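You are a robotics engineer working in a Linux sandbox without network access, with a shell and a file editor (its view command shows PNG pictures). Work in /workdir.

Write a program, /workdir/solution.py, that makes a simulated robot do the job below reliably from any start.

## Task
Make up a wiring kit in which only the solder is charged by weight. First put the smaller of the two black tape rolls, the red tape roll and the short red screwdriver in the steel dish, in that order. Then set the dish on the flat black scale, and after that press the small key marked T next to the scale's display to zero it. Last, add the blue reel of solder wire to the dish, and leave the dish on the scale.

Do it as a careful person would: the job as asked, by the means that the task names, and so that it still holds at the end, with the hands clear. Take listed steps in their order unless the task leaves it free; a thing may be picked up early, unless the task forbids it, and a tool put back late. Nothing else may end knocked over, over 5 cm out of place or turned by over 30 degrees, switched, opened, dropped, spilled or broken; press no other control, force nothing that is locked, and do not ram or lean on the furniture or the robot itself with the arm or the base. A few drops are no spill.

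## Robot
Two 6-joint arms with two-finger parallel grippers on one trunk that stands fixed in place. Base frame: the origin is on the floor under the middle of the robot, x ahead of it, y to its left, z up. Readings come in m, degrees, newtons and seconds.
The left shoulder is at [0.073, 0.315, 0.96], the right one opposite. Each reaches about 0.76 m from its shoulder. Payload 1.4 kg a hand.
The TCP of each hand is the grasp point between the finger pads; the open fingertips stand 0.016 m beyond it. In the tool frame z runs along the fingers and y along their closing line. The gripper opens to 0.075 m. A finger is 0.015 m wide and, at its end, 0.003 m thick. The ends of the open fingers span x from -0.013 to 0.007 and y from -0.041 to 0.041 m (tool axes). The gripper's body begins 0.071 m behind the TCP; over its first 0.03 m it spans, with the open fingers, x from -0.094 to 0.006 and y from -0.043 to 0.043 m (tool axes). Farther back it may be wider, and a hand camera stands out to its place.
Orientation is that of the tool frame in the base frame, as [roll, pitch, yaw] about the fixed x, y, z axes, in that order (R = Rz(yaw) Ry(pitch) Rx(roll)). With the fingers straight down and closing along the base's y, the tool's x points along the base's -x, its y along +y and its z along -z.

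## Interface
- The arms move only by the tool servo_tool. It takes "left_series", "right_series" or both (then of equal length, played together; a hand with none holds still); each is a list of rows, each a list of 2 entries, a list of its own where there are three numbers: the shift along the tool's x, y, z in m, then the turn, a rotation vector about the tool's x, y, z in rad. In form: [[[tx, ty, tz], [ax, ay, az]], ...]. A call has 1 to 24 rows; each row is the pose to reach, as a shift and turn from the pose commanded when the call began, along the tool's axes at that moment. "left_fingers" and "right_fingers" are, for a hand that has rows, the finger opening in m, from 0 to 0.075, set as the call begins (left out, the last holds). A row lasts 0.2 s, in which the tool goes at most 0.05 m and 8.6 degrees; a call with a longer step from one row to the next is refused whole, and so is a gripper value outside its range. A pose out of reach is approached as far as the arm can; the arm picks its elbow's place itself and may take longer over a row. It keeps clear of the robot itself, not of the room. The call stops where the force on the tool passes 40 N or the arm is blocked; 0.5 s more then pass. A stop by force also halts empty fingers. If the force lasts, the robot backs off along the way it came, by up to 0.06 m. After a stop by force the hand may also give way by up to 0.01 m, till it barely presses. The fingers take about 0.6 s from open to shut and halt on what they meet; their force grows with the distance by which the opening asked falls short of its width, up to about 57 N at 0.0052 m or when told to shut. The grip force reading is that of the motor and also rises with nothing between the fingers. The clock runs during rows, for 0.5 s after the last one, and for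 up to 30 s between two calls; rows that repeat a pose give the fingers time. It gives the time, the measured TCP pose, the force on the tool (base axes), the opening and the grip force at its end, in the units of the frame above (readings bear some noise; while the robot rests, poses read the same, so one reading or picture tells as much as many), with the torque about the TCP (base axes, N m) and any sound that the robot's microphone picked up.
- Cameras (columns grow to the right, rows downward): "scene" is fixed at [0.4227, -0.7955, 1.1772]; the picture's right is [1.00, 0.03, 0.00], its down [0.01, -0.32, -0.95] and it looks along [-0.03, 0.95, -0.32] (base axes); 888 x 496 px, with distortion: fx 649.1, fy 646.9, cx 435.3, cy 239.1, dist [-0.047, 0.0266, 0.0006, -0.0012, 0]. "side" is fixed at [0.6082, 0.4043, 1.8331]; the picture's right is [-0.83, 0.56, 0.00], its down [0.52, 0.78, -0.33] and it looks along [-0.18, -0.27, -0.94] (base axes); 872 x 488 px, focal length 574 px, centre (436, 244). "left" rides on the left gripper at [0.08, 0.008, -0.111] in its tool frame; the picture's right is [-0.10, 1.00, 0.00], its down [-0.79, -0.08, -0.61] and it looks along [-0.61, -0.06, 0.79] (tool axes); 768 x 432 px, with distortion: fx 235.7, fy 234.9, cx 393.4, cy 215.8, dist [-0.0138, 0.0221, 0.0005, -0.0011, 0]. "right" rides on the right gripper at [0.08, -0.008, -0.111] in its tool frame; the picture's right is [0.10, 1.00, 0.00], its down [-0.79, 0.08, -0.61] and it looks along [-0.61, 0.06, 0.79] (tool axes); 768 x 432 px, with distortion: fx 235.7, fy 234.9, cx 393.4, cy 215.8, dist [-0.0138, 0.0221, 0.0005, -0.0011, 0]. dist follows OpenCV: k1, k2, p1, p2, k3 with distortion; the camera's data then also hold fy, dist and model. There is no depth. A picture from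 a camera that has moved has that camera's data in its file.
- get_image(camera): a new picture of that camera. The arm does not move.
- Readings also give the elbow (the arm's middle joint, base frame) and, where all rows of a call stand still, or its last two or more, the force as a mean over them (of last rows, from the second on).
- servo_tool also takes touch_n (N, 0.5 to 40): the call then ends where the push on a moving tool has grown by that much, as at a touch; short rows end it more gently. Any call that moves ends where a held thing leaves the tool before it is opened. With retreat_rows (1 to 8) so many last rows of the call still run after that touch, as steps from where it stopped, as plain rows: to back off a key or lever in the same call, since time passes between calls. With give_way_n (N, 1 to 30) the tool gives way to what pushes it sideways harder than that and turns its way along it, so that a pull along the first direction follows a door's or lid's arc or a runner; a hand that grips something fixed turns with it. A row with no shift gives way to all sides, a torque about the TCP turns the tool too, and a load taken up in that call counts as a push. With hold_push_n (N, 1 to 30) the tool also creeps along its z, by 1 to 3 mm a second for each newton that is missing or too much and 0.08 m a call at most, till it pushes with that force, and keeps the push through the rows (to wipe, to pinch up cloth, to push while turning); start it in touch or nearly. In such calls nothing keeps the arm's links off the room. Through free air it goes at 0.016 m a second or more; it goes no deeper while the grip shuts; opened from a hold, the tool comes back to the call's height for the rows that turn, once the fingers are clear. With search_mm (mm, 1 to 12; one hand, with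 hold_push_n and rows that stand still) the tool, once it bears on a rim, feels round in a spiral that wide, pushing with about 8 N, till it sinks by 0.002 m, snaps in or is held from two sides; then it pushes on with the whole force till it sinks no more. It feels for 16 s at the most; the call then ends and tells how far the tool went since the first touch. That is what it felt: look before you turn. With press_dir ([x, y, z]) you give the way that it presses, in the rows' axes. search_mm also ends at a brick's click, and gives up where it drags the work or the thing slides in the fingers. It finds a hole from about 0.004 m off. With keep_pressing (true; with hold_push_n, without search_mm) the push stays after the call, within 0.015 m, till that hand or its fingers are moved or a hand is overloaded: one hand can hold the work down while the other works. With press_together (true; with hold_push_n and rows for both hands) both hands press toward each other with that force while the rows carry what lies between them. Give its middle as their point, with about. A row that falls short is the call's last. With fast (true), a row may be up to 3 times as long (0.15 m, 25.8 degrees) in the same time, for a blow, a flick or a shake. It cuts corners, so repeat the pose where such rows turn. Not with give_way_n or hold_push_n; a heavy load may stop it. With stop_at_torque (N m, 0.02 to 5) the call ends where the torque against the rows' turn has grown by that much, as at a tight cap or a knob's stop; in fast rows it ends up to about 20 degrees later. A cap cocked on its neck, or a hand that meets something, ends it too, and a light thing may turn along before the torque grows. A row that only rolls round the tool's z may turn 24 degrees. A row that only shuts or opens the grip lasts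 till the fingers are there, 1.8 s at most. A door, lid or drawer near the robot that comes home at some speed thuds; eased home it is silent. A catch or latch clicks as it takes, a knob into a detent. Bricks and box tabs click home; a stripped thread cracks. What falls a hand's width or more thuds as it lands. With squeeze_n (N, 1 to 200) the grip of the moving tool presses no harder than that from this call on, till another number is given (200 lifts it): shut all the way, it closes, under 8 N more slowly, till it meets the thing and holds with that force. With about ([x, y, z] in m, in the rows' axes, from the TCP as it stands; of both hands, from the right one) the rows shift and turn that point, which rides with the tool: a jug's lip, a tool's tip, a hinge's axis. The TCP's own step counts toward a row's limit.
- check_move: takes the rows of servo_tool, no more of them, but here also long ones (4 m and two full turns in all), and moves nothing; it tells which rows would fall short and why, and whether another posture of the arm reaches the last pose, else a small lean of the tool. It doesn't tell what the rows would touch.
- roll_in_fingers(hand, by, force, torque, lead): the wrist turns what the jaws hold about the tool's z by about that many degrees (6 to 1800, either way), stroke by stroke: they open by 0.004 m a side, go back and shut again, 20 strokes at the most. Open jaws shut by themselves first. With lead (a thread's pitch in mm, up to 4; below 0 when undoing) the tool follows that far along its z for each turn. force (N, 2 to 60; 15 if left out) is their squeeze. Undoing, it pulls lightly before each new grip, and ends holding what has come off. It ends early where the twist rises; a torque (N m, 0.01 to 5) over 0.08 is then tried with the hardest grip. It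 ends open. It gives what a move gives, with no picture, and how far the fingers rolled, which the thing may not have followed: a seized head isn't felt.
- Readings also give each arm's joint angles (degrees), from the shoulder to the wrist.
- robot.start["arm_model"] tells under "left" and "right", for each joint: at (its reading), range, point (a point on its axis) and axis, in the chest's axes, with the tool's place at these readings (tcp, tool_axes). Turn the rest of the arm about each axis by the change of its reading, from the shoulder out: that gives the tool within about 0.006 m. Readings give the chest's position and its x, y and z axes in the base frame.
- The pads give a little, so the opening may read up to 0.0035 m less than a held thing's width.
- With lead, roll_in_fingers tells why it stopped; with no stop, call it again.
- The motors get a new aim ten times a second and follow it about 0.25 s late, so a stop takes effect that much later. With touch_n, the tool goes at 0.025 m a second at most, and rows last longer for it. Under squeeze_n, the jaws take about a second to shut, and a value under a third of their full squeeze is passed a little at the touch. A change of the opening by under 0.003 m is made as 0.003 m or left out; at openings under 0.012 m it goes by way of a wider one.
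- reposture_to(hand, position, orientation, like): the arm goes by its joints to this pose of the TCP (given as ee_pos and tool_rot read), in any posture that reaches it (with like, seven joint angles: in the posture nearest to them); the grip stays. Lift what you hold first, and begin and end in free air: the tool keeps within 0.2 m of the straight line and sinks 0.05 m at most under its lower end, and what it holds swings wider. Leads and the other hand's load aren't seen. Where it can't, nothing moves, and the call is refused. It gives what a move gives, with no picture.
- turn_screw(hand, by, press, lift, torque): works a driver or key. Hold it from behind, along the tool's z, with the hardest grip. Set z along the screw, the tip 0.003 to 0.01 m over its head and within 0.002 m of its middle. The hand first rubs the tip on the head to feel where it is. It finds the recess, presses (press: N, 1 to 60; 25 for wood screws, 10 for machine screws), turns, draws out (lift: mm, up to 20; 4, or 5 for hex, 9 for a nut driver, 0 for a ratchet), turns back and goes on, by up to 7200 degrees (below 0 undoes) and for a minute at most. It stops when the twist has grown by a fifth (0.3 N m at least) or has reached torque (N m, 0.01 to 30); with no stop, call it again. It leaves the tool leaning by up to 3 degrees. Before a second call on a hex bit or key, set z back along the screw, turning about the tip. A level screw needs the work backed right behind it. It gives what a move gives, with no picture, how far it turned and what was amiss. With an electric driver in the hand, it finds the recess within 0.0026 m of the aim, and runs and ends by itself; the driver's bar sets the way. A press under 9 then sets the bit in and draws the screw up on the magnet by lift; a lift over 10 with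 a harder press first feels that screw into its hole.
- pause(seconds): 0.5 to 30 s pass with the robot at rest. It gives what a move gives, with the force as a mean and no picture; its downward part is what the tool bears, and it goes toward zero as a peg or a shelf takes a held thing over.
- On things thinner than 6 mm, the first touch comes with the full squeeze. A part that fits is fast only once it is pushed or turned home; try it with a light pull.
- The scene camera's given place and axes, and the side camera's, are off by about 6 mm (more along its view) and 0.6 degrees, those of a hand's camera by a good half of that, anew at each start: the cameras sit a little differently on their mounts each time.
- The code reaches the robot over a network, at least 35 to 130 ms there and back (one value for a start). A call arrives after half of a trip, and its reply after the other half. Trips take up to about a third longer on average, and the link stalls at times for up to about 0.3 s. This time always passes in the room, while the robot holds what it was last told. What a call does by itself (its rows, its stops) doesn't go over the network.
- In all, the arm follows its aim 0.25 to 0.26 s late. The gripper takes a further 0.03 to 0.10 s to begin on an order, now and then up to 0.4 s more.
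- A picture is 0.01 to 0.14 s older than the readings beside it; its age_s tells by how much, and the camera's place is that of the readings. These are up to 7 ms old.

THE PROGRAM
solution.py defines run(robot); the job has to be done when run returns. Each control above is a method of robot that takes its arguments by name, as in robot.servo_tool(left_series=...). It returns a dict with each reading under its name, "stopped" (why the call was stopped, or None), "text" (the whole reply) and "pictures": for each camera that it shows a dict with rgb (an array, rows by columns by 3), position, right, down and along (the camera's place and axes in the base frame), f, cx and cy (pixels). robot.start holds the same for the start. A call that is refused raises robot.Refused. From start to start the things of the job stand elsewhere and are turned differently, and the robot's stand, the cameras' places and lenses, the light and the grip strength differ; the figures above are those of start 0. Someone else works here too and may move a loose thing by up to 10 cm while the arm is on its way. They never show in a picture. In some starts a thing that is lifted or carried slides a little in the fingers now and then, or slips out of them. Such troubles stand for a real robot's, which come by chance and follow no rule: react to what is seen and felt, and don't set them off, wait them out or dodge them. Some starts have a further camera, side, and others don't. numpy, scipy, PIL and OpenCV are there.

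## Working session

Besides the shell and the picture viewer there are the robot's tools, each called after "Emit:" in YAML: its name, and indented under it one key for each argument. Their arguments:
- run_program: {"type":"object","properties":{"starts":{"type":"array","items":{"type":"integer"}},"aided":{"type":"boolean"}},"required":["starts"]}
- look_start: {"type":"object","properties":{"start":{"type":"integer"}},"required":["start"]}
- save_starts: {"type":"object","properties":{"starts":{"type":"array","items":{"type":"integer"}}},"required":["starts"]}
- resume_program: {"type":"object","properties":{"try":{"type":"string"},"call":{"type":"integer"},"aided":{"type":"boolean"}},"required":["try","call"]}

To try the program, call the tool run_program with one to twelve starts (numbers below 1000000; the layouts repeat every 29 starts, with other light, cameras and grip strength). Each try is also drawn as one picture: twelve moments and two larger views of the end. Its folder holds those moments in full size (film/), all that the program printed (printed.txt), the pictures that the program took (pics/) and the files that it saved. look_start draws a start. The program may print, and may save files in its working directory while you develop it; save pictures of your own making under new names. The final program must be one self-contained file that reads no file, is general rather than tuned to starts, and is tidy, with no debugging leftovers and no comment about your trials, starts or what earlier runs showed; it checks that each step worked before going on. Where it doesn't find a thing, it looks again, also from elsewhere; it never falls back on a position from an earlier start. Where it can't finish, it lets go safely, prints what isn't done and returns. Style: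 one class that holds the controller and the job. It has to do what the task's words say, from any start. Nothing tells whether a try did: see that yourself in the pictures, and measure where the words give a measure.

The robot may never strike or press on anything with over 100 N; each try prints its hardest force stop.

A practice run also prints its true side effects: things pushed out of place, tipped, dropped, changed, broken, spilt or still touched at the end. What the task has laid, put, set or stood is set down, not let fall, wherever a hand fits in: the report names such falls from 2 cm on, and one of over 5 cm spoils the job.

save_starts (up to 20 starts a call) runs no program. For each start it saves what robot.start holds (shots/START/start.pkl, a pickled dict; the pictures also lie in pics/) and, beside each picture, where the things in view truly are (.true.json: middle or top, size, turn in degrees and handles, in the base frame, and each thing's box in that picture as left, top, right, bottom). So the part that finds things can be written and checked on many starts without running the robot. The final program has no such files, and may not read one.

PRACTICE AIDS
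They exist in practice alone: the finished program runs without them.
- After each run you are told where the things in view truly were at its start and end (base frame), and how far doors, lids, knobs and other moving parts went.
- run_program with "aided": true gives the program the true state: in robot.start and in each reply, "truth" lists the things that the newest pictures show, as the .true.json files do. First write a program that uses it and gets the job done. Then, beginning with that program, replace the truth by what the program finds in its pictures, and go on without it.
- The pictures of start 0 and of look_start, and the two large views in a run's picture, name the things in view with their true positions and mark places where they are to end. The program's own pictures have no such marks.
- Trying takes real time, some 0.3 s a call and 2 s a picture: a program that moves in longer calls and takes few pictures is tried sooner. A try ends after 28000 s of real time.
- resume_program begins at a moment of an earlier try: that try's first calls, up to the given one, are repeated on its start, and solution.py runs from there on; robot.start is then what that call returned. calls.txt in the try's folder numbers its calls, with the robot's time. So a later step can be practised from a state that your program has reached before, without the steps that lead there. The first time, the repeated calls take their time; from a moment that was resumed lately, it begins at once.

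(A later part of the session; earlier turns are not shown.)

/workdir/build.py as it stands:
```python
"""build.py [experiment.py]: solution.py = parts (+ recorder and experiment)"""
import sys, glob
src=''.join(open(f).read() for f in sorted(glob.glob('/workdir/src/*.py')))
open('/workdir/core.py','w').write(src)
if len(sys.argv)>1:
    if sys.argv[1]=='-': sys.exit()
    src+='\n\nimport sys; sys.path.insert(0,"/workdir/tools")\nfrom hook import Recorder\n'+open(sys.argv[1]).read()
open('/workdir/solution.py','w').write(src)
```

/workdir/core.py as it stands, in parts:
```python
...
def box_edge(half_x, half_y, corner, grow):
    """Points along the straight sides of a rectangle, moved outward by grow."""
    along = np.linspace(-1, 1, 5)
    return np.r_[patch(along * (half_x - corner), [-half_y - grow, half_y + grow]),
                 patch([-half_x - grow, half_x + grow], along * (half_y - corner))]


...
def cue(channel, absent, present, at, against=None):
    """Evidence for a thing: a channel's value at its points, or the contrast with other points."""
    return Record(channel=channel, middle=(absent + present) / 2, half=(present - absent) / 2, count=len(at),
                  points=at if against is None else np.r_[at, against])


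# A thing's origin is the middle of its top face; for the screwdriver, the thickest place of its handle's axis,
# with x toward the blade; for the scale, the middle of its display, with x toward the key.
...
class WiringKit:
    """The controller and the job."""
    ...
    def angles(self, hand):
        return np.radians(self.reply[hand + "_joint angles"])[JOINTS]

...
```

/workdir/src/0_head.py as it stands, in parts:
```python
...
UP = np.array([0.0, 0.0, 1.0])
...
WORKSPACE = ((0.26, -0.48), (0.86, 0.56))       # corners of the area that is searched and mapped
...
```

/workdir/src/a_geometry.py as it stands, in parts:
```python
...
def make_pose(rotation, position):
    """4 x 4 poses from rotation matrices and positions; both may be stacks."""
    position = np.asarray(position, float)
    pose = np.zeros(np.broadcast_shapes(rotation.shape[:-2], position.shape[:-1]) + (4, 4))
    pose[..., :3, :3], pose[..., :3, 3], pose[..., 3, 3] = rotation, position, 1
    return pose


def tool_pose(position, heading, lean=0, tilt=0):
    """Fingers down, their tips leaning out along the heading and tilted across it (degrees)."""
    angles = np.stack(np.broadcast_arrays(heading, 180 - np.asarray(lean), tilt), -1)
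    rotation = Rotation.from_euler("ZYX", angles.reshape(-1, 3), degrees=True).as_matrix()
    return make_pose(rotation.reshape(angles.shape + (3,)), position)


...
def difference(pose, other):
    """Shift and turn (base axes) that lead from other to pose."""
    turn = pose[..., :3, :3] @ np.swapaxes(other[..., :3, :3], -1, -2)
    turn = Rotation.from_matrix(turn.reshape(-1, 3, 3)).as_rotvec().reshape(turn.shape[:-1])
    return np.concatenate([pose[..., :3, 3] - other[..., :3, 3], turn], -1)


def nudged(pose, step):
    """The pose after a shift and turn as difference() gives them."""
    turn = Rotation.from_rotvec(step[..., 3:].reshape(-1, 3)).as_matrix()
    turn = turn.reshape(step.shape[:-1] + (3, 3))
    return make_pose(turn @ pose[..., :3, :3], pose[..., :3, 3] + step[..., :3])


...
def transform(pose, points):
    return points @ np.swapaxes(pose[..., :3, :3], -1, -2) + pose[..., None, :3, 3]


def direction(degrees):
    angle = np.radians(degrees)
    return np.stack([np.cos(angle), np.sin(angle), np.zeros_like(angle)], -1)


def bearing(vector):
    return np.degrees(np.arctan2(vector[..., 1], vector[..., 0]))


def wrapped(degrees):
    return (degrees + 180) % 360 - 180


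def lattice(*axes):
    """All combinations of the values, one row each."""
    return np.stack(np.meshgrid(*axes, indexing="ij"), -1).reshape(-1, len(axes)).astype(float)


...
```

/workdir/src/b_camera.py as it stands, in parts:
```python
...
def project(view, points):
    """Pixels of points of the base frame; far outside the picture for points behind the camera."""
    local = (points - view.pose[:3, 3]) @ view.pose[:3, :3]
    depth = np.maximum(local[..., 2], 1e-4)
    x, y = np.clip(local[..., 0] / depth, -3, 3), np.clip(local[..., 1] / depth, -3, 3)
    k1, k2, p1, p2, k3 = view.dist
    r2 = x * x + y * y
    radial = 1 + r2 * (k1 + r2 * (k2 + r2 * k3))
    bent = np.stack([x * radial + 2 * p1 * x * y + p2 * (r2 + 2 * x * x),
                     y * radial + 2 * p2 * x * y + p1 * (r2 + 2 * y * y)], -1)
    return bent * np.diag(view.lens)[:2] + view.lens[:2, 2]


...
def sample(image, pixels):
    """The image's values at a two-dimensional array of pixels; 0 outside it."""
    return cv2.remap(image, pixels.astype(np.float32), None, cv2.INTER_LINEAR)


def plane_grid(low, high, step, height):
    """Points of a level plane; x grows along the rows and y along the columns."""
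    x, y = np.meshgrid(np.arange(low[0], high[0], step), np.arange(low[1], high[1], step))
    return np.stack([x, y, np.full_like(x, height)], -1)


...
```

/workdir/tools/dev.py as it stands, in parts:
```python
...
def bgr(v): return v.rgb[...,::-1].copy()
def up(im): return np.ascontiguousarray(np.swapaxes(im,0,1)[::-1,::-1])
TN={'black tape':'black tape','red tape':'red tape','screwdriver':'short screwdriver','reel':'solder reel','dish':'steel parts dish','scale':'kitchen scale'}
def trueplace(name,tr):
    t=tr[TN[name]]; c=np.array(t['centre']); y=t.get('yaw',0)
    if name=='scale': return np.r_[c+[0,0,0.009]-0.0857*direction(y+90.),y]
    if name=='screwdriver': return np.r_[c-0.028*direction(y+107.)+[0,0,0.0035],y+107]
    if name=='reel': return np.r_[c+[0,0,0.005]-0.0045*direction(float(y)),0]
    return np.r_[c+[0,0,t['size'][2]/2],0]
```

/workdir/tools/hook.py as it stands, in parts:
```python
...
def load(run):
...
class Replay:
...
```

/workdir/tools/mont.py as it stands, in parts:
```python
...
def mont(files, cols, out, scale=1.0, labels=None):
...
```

```bash
cd /workdir; python3 - <<'E'
import re
p='src/a_geometry.py'; s=open(p).read()
s=s.replace('''    angles = np.stack(np.broadcast_arrays(heading, 180 - np.asarray(lean), tilt), -1)
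    rotation = Rotation.from_euler("ZYX", angles.reshape(-1, 3), degrees=True).as_matrix()
    return make_pose(rotation.reshape(angles.shape + (3,)), position)
''','''    angles = np.stack(np.broadcast_arrays(heading, -np.asarray(tilt), 180 - np.asarray(lean)), -1)
    rotation = Rotation.from_euler("ZXY", angles.reshape(-1, 3), degrees=True).as_matrix()
    return make_pose(rotation.reshape(angles.shape + (3,)), position)


def level_pose(position, turn=0):
    return tool_pose(position, turn, lean=180)
''')
open(p,'w').write(s)
p='src/b_camera.py'; s=open(p).read()
s=s.replace('''    local = (points - view.pose[:3, 3]) @ view.pose[:3, :3]
    depth = np.maximum(local[..., 2], 1e-4)
    x, y = np.clip(local[..., 0] / depth, -3, 3), np.clip(local[..., 1] / depth, -3, 3)
    k1, k2, p1, p2, k3 = view.dist
    r2 = x * x + y * y
    radial = 1 + r2 * (k1 + r2 * (k2 + r2 * k3))
    bent = np.stack([x * radial + 2 * p1 * x * y + p2 * (r2 + 2 * x * x),
                     y * radial + 2 * p2 * x * y + p1 * (r2 + 2 * y * y)], -1)
    return bent * np.diag(view.lens)[:2] + view.lens[:2, 2]
''','''    local = np.float32(view.pose[:3, :3].T @ (points.reshape(-1, 3) - view.pose[:3, 3]).T)
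    x, y = np.clip(local[:2] / np.maximum(local[2], 1e-4), -3, 3)
    k1, k2, p1, p2, k3 = view.dist.tolist()
    (fx, _, cx), (_, fy, cy), _ = view.lens.tolist()
    r2 = x * x + y * y
    radial = 1 + r2 * (k1 + r2 * (k2 + r2 * k3)) + 2 * (p2 * x + p1 * y)
    return np.stack([fx * (x * radial + p2 * r2) + cx, fy * (y * radial + p1 * r2) + cy], -1).reshape(points.shape[:-1] + (2,))
''')
s=s.replace('''    return cv2.remap(image, pixels.astype(np.float32), None, cv2.INTER_LINEAR)''','''    return cv2.remap(image, pixels, None, cv2.INTER_LINEAR)''')
open(p,'w').write(s)
E
cat > src/c_things.py <<'E'
# ------------------------------------------------------------------ things

def ring(radius, count=24, depth=0.0):
    return radius * direction(np.arange(count) * 360 / count) - depth * UP


def patch(xs, ys):
    return lattice(xs, ys, [0])


def drum(radius, height):
    return np.concatenate([ring(share * radius, 40, depth) for share in (0.3, 0.7, 1) for depth in np.linspace(0, height, 5)])


def box_edge(half_x, half_y, corner, grow):
    """Points along the straight sides of a rectangle, moved outward by grow."""
    along = np.linspace(-1, 1, 5)
    return np.r_[patch(along * (half_x - corner), [-half_y - grow, half_y + grow]),
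                 patch([-half_x - grow, half_x + grow], along * (half_y - corner))]


def handle_side(side, grow):
    """Points along one side of the screwdriver's handle, moved outward by grow."""
    along, radius = np.array(HANDLE).T
    return np.c_[along, side * (radius + grow), 0 * along]


def cue(channel, absent, present, at, against=None):
    """Evidence for a thing: a channel's value at its points, or the contrast with other points."""
    return Record(channel=channel, middle=(absent + present) / 2, half=(present - absent) / 2, count=len(at),
                  points=at if against is None else np.r_[at, against])


# A thing's origin is the middle of its top face; for the screwdriver, the thickest place of its handle's axis,
# with x toward the blade; for the scale, the middle of its display, with x toward the key.
HANDLE = [(-0.013, 0.0105), (-0.006, 0.013), (0.002, 0.0135), (0.010, 0.012), (0.018, 0.0095), (0.028, 0.0075),
          (0.038, 0.0085)]                      # places along the screwdriver and its radius there
SHANK = [(0.048, 0.003), (0.056, 0.003), (0.064, 0.003), (0.072, 0.003)]
BUTT, FERRULE = -0.019, 0.044
SCALE_MIDDLE, SCALE_HALF = np.array([0.0, 0.0857, 0.0]), np.array([0.085, 0.11])
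KEY = np.array([0.055, 0.0, 0.003])
DISH_RIM, DISH_FLOOR, DISH_DEPTH = 0.073, 0.062, 0.027      # two radii, and from the rim down to the floor
THINGS = {
    "black tape": Record(radius=0.023, height=0.019, turns=1, solid=drum(0.023, 0.019), cues=[
        cue("light", 0.0, 0.2, ring(0.0176, 16), ring(0.021, 16)), cue("light", 0.0, 0.15, ring(0.0176), ring(0.0143)),
        cue("light", 0.8, 0.5, ring(0.021, 12)), cue("red", 0.4, 0.2, ring(0.021, 12))]),
    "red tape": Record(radius=0.0285, height=0.016, turns=1, solid=drum(0.0285, 0.016), cues=[
        cue("red", 0.2, 0.5, ring(0.0235, 12)), cue("red", 0.0, 0.45, ring(0.0265), ring(0.0305)),
        cue("red", 0.0, 0.45, ring(0.0215), ring(0.0172)), cue("red", 0.45, 0.25, ring(0.007, 6))]),
    "screwdriver": Record(radius=0.0135, height=0.0135, turns=24, solid=np.concatenate(
        [ring(radius, 12)[:, [2, 0, 1]] + [along, 0, 0] for along, radius in HANDLE + SHANK]), cues=[
        cue("red", 0.2, 0.5, ring(0.007, 8)),
        cue("red", 0.2, 0.5, patch([0.02, 0.028, 0.036], [-0.003, 0.003])),
        cue("red", 0.2, 0.5, patch([-0.006, 0, 0.006], [-0.009])), cue("red", 0.2, 0.5, patch([-0.006, 0, 0.006], [0.009])),
        cue("red", 0.0, 0.55, handle_side(1, -0.002), handle_side(1, 0.003)),
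        cue("red", 0.0, 0.55, handle_side(-1, -0.002), handle_side(-1, 0.003)),
        cue("red", 0.0, 0.55, patch([BUTT + 0.003], [-0.003, 0.003]), patch([BUTT - 0.008], [-0.003, 0.003])),
        cue("red", 0.0, 0.55, patch([FERRULE - 0.003], [-0.003, 0.003]), patch([FERRULE + 0.007], [-0.003, 0.003]))]),
    "reel": Record(radius=0.026, height=0.028, turns=1, solid=drum(0.026, 0.028), cues=[
        cue("blue", 0.05, 0.25, ring(0.0215, 12)), cue("blue", 0.0, 0.3, ring(0.019), ring(0.015)),
        cue("blue", 0.0, 0.3, ring(0.0245), ring(0.028)), cue("light", 0.6, 0.9, ring(0.0135, 8))]),
    "dish": Record(radius=DISH_RIM, height=0.046, turns=1, solid=np.concatenate(
        [ring(DISH_RIM + share * (DISH_FLOOR - DISH_RIM), 120, share * DISH_DEPTH) for share in np.linspace(0, 1, 8)]), cues=[
        cue("edge", 0.0, 0.08, ring(DISH_RIM, 24)), cue("across", 0.0, 0.2, ring(0.0705, 48), ring(0.0765, 48)),
        cue("edge", 0.0, 0.05, ring(DISH_RIM, 48), ring(0.079, 48)), cue("colour", 0.4, 0.2, ring(0.068, 16))]),
    "scale": Record(radius=0.0, height=0.018, turns=36, solid=SCALE_MIDDLE + patch(
        *[np.linspace(-half, half, 40) for half in SCALE_HALF]), cues=[
        cue("green", 0.0, 0.04, patch([-0.008, 0.008], [-0.008, 0.008])),
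        cue("light", 0.0, 0.5, box_edge(0.03, 0.012, 0.003, -0.0012), box_edge(0.03, 0.012, 0.003, 0.0012)),
        cue("light", 0.0, 0.3, box_edge(0.03, 0.012, 0.005, -0.003), box_edge(0.03, 0.012, 0.005, 0.006)),
        cue("light", 0.8, 0.5, patch([-0.06, -0.045, 0.04, 0.07], [0.02, 0.035])),
        cue("light", 0.0, 0.25, patch([-0.003, 0, 0.003], [0.0035]) + KEY, patch([-0.003, 0, 0.003], [0.012]) + KEY)]),
}


def add_channels(view, bench):
    """Colour channels of a picture, balanced on the brightest part of the bench."""
    pixels = project(view, plane_grid(*WORKSPACE, 0.005, bench))
    colours = sample(view.rgb, pixels)[sample(view.clear, pixels) > 0.99].astype(np.float32)
    view.white = np.maximum(np.median(colours[colours.min(1) >= np.percentile(colours.min(1), 85)], axis=0), 120)
    tone = view.rgb / view.white
    red, green, blue = cv2.split(tone)
    most, least, light = tone.max(2), tone.min(2), np.sqrt(tone.mean(2))
    view.channels = {"light": light, "across": light,
                     "edge": np.hypot(cv2.Sobel(light, -1, 1, 0), cv2.Sobel(light, -1, 0, 1)) / 8,
                     "red": (red - green - 0.7 * np.abs(green - blue)) / (red + 0.12),
                     "blue": (blue - red) / (blue + 0.12), "colour": (most - least) / (most + 0.25),
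                     "green": (green - (red + blue) / 2) / (green + 0.12) * (least > 0.6 * most)}


def view_worth(offsets):
    """How much a camera at these offsets from a thing tells about it: the nearer and steeper, the more."""
    distance = norm(offsets, axis=-1)
    return np.clip(offsets[..., 2] / distance - 0.3, 0, 1) * np.minimum(0.3 / distance, 1.5) ** 2


def likeness(cues, poses, views):
    """From 0 to 1: how well all the cues are met at each pose, over the views that show it."""
    met, seen = np.zeros((2, len(cues), len(poses)))
    for view in views:
        worth = view_worth(view.pose[:3, 3] - poses[:, :3, 3])
        near = np.flatnonzero(worth > 0.1)
        for index, each in enumerate(cues if len(near) else []):
            pixels = project(view, transform(poses[near], each.points))
            value, clear = sample(view.channels[each.channel], pixels), sample(view.clear, pixels) > 0.99
            if len(each.points) > each.count:
                value, clear = value[:, :each.count] - value[:, each.count:], clear[:, :each.count] & clear[:, each.count:]
            value = np.abs(value) if each.channel == "across" else value
            met[index, near] += worth[near] * (clear * (0.5 + 0.5 * np.tanh((value - each.middle) / each.half))).mean(1)
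            seen[index, near] += worth[near] * clear.mean(1)
    return np.exp(np.log((met + 0.01) / (seen + 0.08)).mean(0))


def refine(cues, pose, views, reach):
    """Climb to the best pose nearby; reach is the first step for each part of a shift and turn."""
    random = np.random.default_rng(0)
    for shrink in (1, 1, 0.6, 0.6, 0.4, 0.25, 0.15, 0.1):
        poses = np.r_[[pose], nudged(pose, shrink * random.uniform(-1, 1, (100, 6)) * reach)]
        scores = likeness(cues, poses, views)
        pose = poses[scores.argmax()]
    return pose, scores.max()


def search(thing, views, low, high, heights):
    """The best pose for a thing within a rectangle, and its likeness there."""
    def scored(cues, poses):
        return np.concatenate([likeness(cues, part, views) for part in np.array_split(poses, len(poses) // 5000 + 1)])

    places = lattice(np.arange(low[0], high[0], 0.003), np.arange(low[1], high[1], 0.003), heights)
    places = places[np.argsort(-scored(thing.cues[:1], level_pose(places)))[:max(200, len(places) // 80)]]
    poses = level_pose(places[:, None], np.arange(thing.turns) * 360 / thing.turns).reshape(-1, 4, 4)
    scores, found = scored(thing.cues, poses), []
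    for _ in range(3):
        best = poses[scores.argmax()]
        found.append(refine(thing.cues, best, views, [0.002, 0.002, 0.003 * (len(views) > 1), 0, 0, 0.09 * (thing.turns > 1)]))
        scores[norm(difference(poses, best) * [1, 1, 1, 0, 0, 0.02], axis=1) < 0.014] = 0
    return max(found, key=lambda candidate: candidate[1])


# ----------------------------------------------------------------- clutter

def clutter_votes(view):
    """For each pixel, a little above 0 where something stands in the way and down to -1 where the bench is bare."""
    tone = view.rgb / view.white
    pale = np.clip((tone.min(2) - 0.4) / 0.2, 0, 1) * np.clip((tone.min(2) / (tone.max(2) + 1e-3) - 0.6) / 0.15, 0, 1)
    small = cv2.resize(view.rgb, None, fx=0.25, fy=0.25, interpolation=cv2.INTER_AREA)
    ground = cv2.resize(cv2.medianBlur(small, 27), view.rgb.shape[1::-1]) / view.white
    even = np.clip(2 - np.abs(np.sqrt(tone) - np.sqrt(ground)).max(2) / 0.1, 0, 1)
    bare = np.float32(np.maximum(pale, even * np.where(ground.max(2) > 0.4, 1, 0.35)))
    bare = cv2.dilate(cv2.erode(bare, np.ones((5, 5))), np.ones((3, 3)))
    return (0.2 - 1.2 * bare) * view.clear


def find_clutter(views, bench):
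    """Points that fill whatever stands on the bench: the space through which no picture shows it bare."""
    cells = np.float32(plane_grid(*WORKSPACE, 0.004, bench) + np.arange(0.004, 0.16, 0.005)[:, None, None, None] * UP)
    rows = cells.reshape(-1, cells.shape[2], 3)
    filled = sum(sample(clutter_votes(view), project(view, rows)) for view in views).reshape(cells.shape[:3]) > 0.7
    labels = ndimage.label(filled, np.ones((3, 3, 3)))[0]
    standing = np.isin(labels, labels[:6]) & (np.bincount(labels.ravel())[labels] > 20) & filled
    return cells[np.logical_or.accumulate(standing[::-1])[::-1]]


E
python3 build.py -; python3 - <<'E'
p='/workdir/tools/dev.py'; s=open(p).read()
s+='''
def pl(pose): return np.r_[pose[:3,3],bearing(pose[:3,0])]
def perr(pose,tp):
    e=(pl(pose)-tp)*[1e3,1e3,1e3,1]; e[3]=wrapped(e[3]); return e
'''
open(p,'w').write(s)
E
cat > /tmp/t9.py <<'E'
import sys; sys.path[:0]=['/workdir/tools','/tmp']
from dev import *
for run in sys.argv[1:]:
    V,T,tr=pickle.load(open(run+'/views.pkl','rb')); print(run)
    for v in V: add_channels(v,0.76)
    P={}
    for n,th in THINGS.items():
        t=time.time(); H=0.757+th.height+np.array([0,0.016] if n=='black tape' else [0])
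        p,s=search(th,V,*WORKSPACE,H); tp=trueplace(n,tr); P[n]=p; t=time.time()-t
        s2=0
        if n=='screwdriver':
            q,s2=search(th,V,WORKSPACE[0],(p[0,3]-0.04,0.56),H)
        print(f'  {n:12s} {t:.0f}s s={s:.2f} other {s2:.2f}',perr(p,tp),[round(float(likeness([c],p[None],V)[0]),2) for c in th.cues])
    t=time.time(); C=find_clutter(V,P['scale'][2,3]-0.018); print(len(C),time.time()-t)
    pickle.dump((P,C),open(run+'/found.pkl','wb'))
E
python3 /tmp/t9.py runs/009_start1 runs/009_start3 runs/009_start9 & python3 /tmp/t9.py runs/009_start12 runs/009_start19 > /tmp/o2; wait; cat /tmp/o2
```

```text
runs/009_start1
  black tape   11s s=0.80 other 0.00 [-6.6  4.3 -5.8  0. ] [0.79, 0.91, 0.66, 0.84]
  red tape     2s s=0.58 other 0.00 [-7.3  3.7 -6.3  0. ] [0.53, 0.48, 0.45, 0.97]
  screwdriver  4s s=0.76 other 0.60 [-8.4  5.4 -7.1 -0. ] [0.86, 0.86, 0.88, 0.87, 0.6, 0.63, 0.61, 0.81]
  reel         1s s=0.88 other 0.00 [-4.3  4.2 -5.6  0. ] [0.96, 0.88, 0.76, 0.95]
  dish         4s s=0.75 other 0.00 [-7.8  3.6 -1.7  0. ] [0.7, 0.67, 0.69, 0.96]
  scale        7s s=0.85 other 0.00 [-3.3  4.8 -5.6  0.5] [0.95, 0.69, 0.94, 0.83, 0.89]
73221 7.95733904838562
runs/009_start3
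  black tape   7s s=0.79 other 0.00 [-7.1  5.7 -5.2  0. ] [0.81, 0.85, 0.7, 0.82]
  red tape     1s s=0.55 other 0.00 [-8.   5.4 -5.2  0. ] [0.52, 0.44, 0.43, 0.97]
  screwdriver  3s s=0.75 other 0.57 [-8.8  7.5 -7.1  0.4] [0.81, 0.85, 0.85, 0.89, 0.6, 0.62, 0.67, 0.76]
  reel         1s s=0.89 other 0.00 [-4.1  3.3 -7.4  0. ] [0.97, 0.94, 0.88, 0.78]
  dish         3s s=0.73 other 0.00 [-7.9  4.5 -1.5  0. ] [0.65, 0.68, 0.65, 0.97]
  scale        5s s=0.82 other 0.00 [-2.3  3.2 -6.1 -0.1] [0.89, 0.7, 0.89, 0.82, 0.79]
66488 7.227756500244141
runs/009_start9
  black tape   6s s=0.83 other 0.00 [-2.8  7.3  1.   0. ] [0.85, 0.9, 0.76, 0.8]
  red tape     2s s=0.55 other 0.00 [-3.1  7.3  1.1  0. ] [0.52, 0.44, 0.42, 0.94]
  screwdriver  5s s=0.75 other 0.61 [-5.   9.7  1.1  1.7] [0.81, 0.86, 0.84, 0.87, 0.6, 0.63, 0.63, 0.83]
  reel         2s s=0.87 other 0.00 [ 1.7  5.1 -0.2  0. ] [0.93, 0.86, 0.77, 0.93]
  dish         5s s=0.70 other 0.00 [-2.3  2.6  0.8  0. ] [0.64, 0.69, 0.58, 0.96]
  scale        6s s=0.83 other 0.00 [4.8 6.5 2.1 1.2] [0.95, 0.53, 0.94, 0.89, 0.93]
73203 5.440262794494629
runs/009_start12
  black tape   10s s=0.77 other 0.00 [ 10.6 -13.1  -6.1   0. ] [0.76, 0.85, 0.67, 0.82]
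  red tape     1s s=0.55 other 0.00 [  9.2 -14.2  -6.    0. ] [0.52, 0.44, 0.42, 0.97]
  screwdriver  3s s=0.77 other 0.58 [  8.7 -17.5  -7.8  -0.8] [0.87, 0.9, 0.9, 0.89, 0.6, 0.65, 0.63, 0.82]
  reel         1s s=0.90 other 0.00 [  2.5 -13.7  -6.5   0. ] [0.95, 0.89, 0.8, 0.95]
  dish         3s s=0.72 other 0.00 [ 9.8 -9.4 -2.5  0. ] [0.66, 0.67, 0.63, 0.96]
  scale        6s s=0.82 other 0.00 [-4.4 -9.9 -2.  -1.7] [0.84, 0.62, 0.85, 0.85, 0.96]
55786 6.533753156661987
runs/009_start19
  black tape   12s s=0.81 other 0.00 [-13.1  11.3  -5.9   0. ] [0.8, 0.91, 0.7, 0.83]
  red tape     3s s=0.57 other 0.00 [-13.1  11.3  -5.6   0. ] [0.52, 0.48, 0.45, 0.97]
  screwdriver  5s s=0.78 other 0.61 [-14.5  15.9  -6.7   1.7] [0.87, 0.89, 0.9, 0.89, 0.66, 0.71, 0.59, 0.83]
  reel         1s s=0.86 other 0.00 [-6.   8.5 -5.3  0. ] [0.9, 0.86, 0.74, 0.93]
  dish         2s s=0.77 other 0.00 [-13.9   8.4  -2.3   0. ] [0.73, 0.7, 0.71, 0.97]
  scale        5s s=0.85 other 0.00 [ 1.9 10.7 -3.2  2.1] [0.87, 0.71, 0.93, 0.81, 0.94]
57858 6.483348608016968
```

```bash
cd /workdir; python3 - <<'E'
import sys; sys.path[:0]=['/workdir/tools']
from dev import *
R=Replay('runs/009_start1'); k=WiringKit(R)
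print(np.degrees(k.arms['left'].limits).T)
last=None
for i,(n,kw,r) in enumerate(R.L):
    for t in r.get('truth') or []:
        if t['name']=='solder reel' and i>50: print(i,n,t['centre'],[x[2].get('right_ee_pos') for x in R.L[i-1:i]])
print(R.L[63][2]['text'][:1500])
for s in (1,3,9,12,19):
    V,T,tr=pickle.load(open(f'runs/009_start{s}/views.pkl','rb')); P,C=pickle.load(open(f'runs/009_start{s}/found.pkl','rb'))
    for v in V+T: add_channels(v,0.76)
    p,sc=refine(THINGS['dish'].cues,P['dish'],V,[.001,.001,.002,.02,.02,0])
    print(s,tr['steel parts dish'],(p[:3,2]*57.3)[:2],(p[2,3]-P['red tape'][2,3]+0.016)*1e3,round(sc,2))
E
```

```text
[[-148.  -88.   14.  -88.    2. -118.]
 [ 173.  118.  175.   88.  178.  118.]]
51 servo_tool [0.434, 0.008, 0.783] [None]
52 get_image [0.434, 0.008, 0.783] [[0.2405, -0.4713, 0.9994]]
53 servo_tool [0.434, 0.008, 0.783] [None]
54 get_image [0.434, 0.008, 0.783] [[0.2405, -0.4713, 0.9994]]
55 servo_tool [0.434, 0.008, 0.783] [None]
56 get_image [0.434, 0.008, 0.783] [[0.2404, -0.4712, 0.9994]]
57 servo_tool [0.434, 0.008, 0.783] [None]
58 get_image [0.434, 0.008, 0.783] [[0.2404, -0.4712, 0.9994]]
59 servo_tool [0.434, 0.008, 0.783] [None]
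60 get_image [0.434, 0.008, 0.783] [[0.2403, -0.4712, 0.9994]]
61 servo_tool [0.434, 0.008, 0.783] [None]
62 servo_tool [0.434, 0.008, 0.783] [[0.2403, -0.4711, 0.9994]]
63 servo_tool [0.434, 0.008, 0.783] [[0.4367, -0.223, 0.9812]]
64 get_image [0.434, 0.008, 0.783] [[0.442, -0.2127, 0.9635]]
65 servo_tool [0.434, 0.008, 0.783] [None]
66 get_image [0.434, 0.008, 0.783] [[0.4329, 0.0075, 0.9306]]
67 servo_tool [0.431, -0.022, 0.783] [None]
68 get_image [0.429, -0.041, 0.783] [[0.4196, -0.0014, 0.8616]]
69 servo_tool [0.429, -0.049, 0.783] [None]
70 get_image [0.429, -0.049, 0.783] [[0.4994, -0.1652, 0.9861]]
71 servo_tool [0.429, -0.049, 0.783] [None]
72 get_image [0.429, -0.049, 0.783] [[0.4138, -0.0747, 0.9372]]
time_s: 134.1
left_ee_pos: [0.2497, 0.4706, 0.9988]
left_tool_rot: [179.8, 1.3, -145.9]
left_contact_force: [2.2, 1.2, 1.9]
left_ft_torque: [0.02, 0.0, 0.03]
left_finger_gap: 0.0751
left_gripper_force: 0.0
left_joint angles: [-40.8, 4.7, 0.0, 95.2, 78.8, 90.1, -6.7]
left_elbow: [0.0911, 0.327, 1.223]
right_ee_pos: [0.442, -0.2127, 0.9635]
right_tool_rot: [-177.3, 3.0, -146.8]
right_contact_force: [-7.3, -2.3, -2.8]
right_ft_torque: [0.09, -0.04, -0.05]
right_finger_gap: 0.0751
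right_gripper_force: 0.0
right_joint angles: [15.5, 33.7, 0.0, 64.2, 78.4, 91.7, -17.6]
right_elbow: [0.221, -0.2551, 1.1802]
right joints allow a turn about the tool's z of: [140.0, -100.0]
chest position: [-0.0, 0.0, 0.96]
chest axes: [[1.0, 0.0, 0.0], [0.0, 1.0, 0.0], [0.0, 0.0, 1.0]]
1 {'name': 'steel parts dish', 'centre': [0.424, 0.327, 0.783], 'size': [0.15, 0.146, 0.042], 'yaw': -92.0, 'tilt': 2, 'foot_top_z': [0.758, 0.807], 'call': 45} [-0.7 -0.7] 48.98666041326959 0.75
3 {'name': 'steel parts dish', 'centre': [0.374, 0.227, 0.783], 'size': [0.15, 0.146, 0.042], 'yaw': -92.0, 'tilt': 2, 'foot_top_z': [0.758, 0.807], 'call': 45} [ 0.7 -1.4] 47.54662073227432 0.73
9 {'name': 'steel parts dish', 'centre': [0.424, 0.227, 0.783], 'size': [0.15, 0.146, 0.042], 'yaw': -92.0, 'tilt': 2, 'foot_top_z': [0.758, 0.807], 'call': 45} [ 0.  -2.9] 46.5950870065278 0.73
12 {'name': 'steel parts dish', 'centre': [0.424, 0.277, 0.783], 'size': [0.15, 0.146, 0.042], 'yaw': -92.0, 'tilt': 2, 'foot_top_z': [0.758, 0.807], 'call': 45} [-1.3 -0.9] 47.39299886304481 0.72
19 {'name': 'steel parts dish', 'centre': [0.424, 0.327, 0.783], 'size': [0.15, 0.146, 0.042], 'yaw': -92.0, 'tilt': 2, 'foot_top_z': [0.758, 0.807], 'call': 45} [-0.7 -0.8] 46.971212545086615 0.77
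```

```bash
cd /workdir; cat > /tmp/a3.py <<'E'
import sys; sys.path[:0]=['/workdir/tools']
from dev import *
ims=[]
for s in (1,9,12):
    V,T,tr=pickle.load(open(f'runs/009_start{s}/views.pkl','rb')); P,C=pickle.load(open(f'runs/009_start{s}/found.pkl','rb'))
    W=V[:10]+T[:7]
    for v in W: add_channels(v,0.76)
    b=P['red tape'][2,3]-0.016
    for r in (0.072,0.073,0.074,0.075,0.076):
        cues=[cue("edge", 0.0, 0.08, ring(r, 48)), cue("across", 0.0, 0.2, ring(r-0.0015, 48), ring(r+0.0015, 48))]
        p,sc=refine(cues,P['dish'],W,[.001,.001,.002,.02,.02,0]); print(s,r,(p[:3,2]*57.3)[:2],round((p[2,3]-b)*1e3,1),round(sc,3))
        if r==0.074: p0=p
    # floor edge
    best=[]
    for r in np.arange(0.056,0.068,0.001):
        for d in np.arange(0.02,0.042,0.001):
            best.append((likeness([cue("edge",0,0.08,ring(r,48,d))],p0[None],W)[0],r,d))
    print([np.round(x,3).tolist() for x in sorted(best)[::-1][:4]])
    for v in (T[0],V[7],V[17]):
        c=project(v,p0[:3,3]); im=bgr(v); x,y=np.clip(c.astype(int)-110,0,[548,212]); im=cv2.resize(im[y:y+220,x:x+220],None,fx=2,fy=2,interpolation=cv2.INTER_CUBIC)
        for q in project(v,transform(p0,np.r_[ring(0.074,36),ring(0.062,24,0.027)])): cv2.circle(im,np.int32((q-[x,y]+0.5)*2),1,(0,0,255),-1)
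        ims.append(im)
mont(ims,3,'view/a.png')
E
python3 /tmp/a3.py
```

```text
1 0.072 [-1.4 -2.2] 51.5 0.639
1 0.073 [ 0.  -0.4] 49.2 0.68
1 0.074 [ 0.5 -2.3] 47.4 0.742
1 0.075 [-0.8 -1.8] 44.9 0.739
1 0.076 [-1.2 -1.2] 42.4 0.683
[[0.741, 0.063, 0.029], [0.738, 0.063, 0.03], [0.72, 0.063, 0.031], [0.718, 0.063, 0.028]]
9 0.072 [ 0.5 -0.6] 46.7 0.655
9 0.073 [ 1.6 -0.8] 47.3 0.698
9 0.074 [ 0.1 -2.3] 46.2 0.744
9 0.075 [ 0.5 -1.3] 44.3 0.752
9 0.076 [ 0.3 -2.5] 42.2 0.688
[[0.691, 0.063, 0.029], [0.69, 0.063, 0.03], [0.674, 0.062, 0.027], [0.668, 0.063, 0.031]]
12 0.072 [-1.4 -0.5] 50.2 0.62
12 0.073 [-1.3  0.4] 47.8 0.632
12 0.074 [-0.6 -1.9] 46.4 0.665
12 0.075 [-0.5 -2.2] 44.6 0.677
12 0.076 [-0.4 -1.9] 43.0 0.64
[[0.678, 0.064, 0.032], [0.675, 0.064, 0.031], [0.673, 0.063, 0.029], [0.668, 0.063, 0.03]]
```

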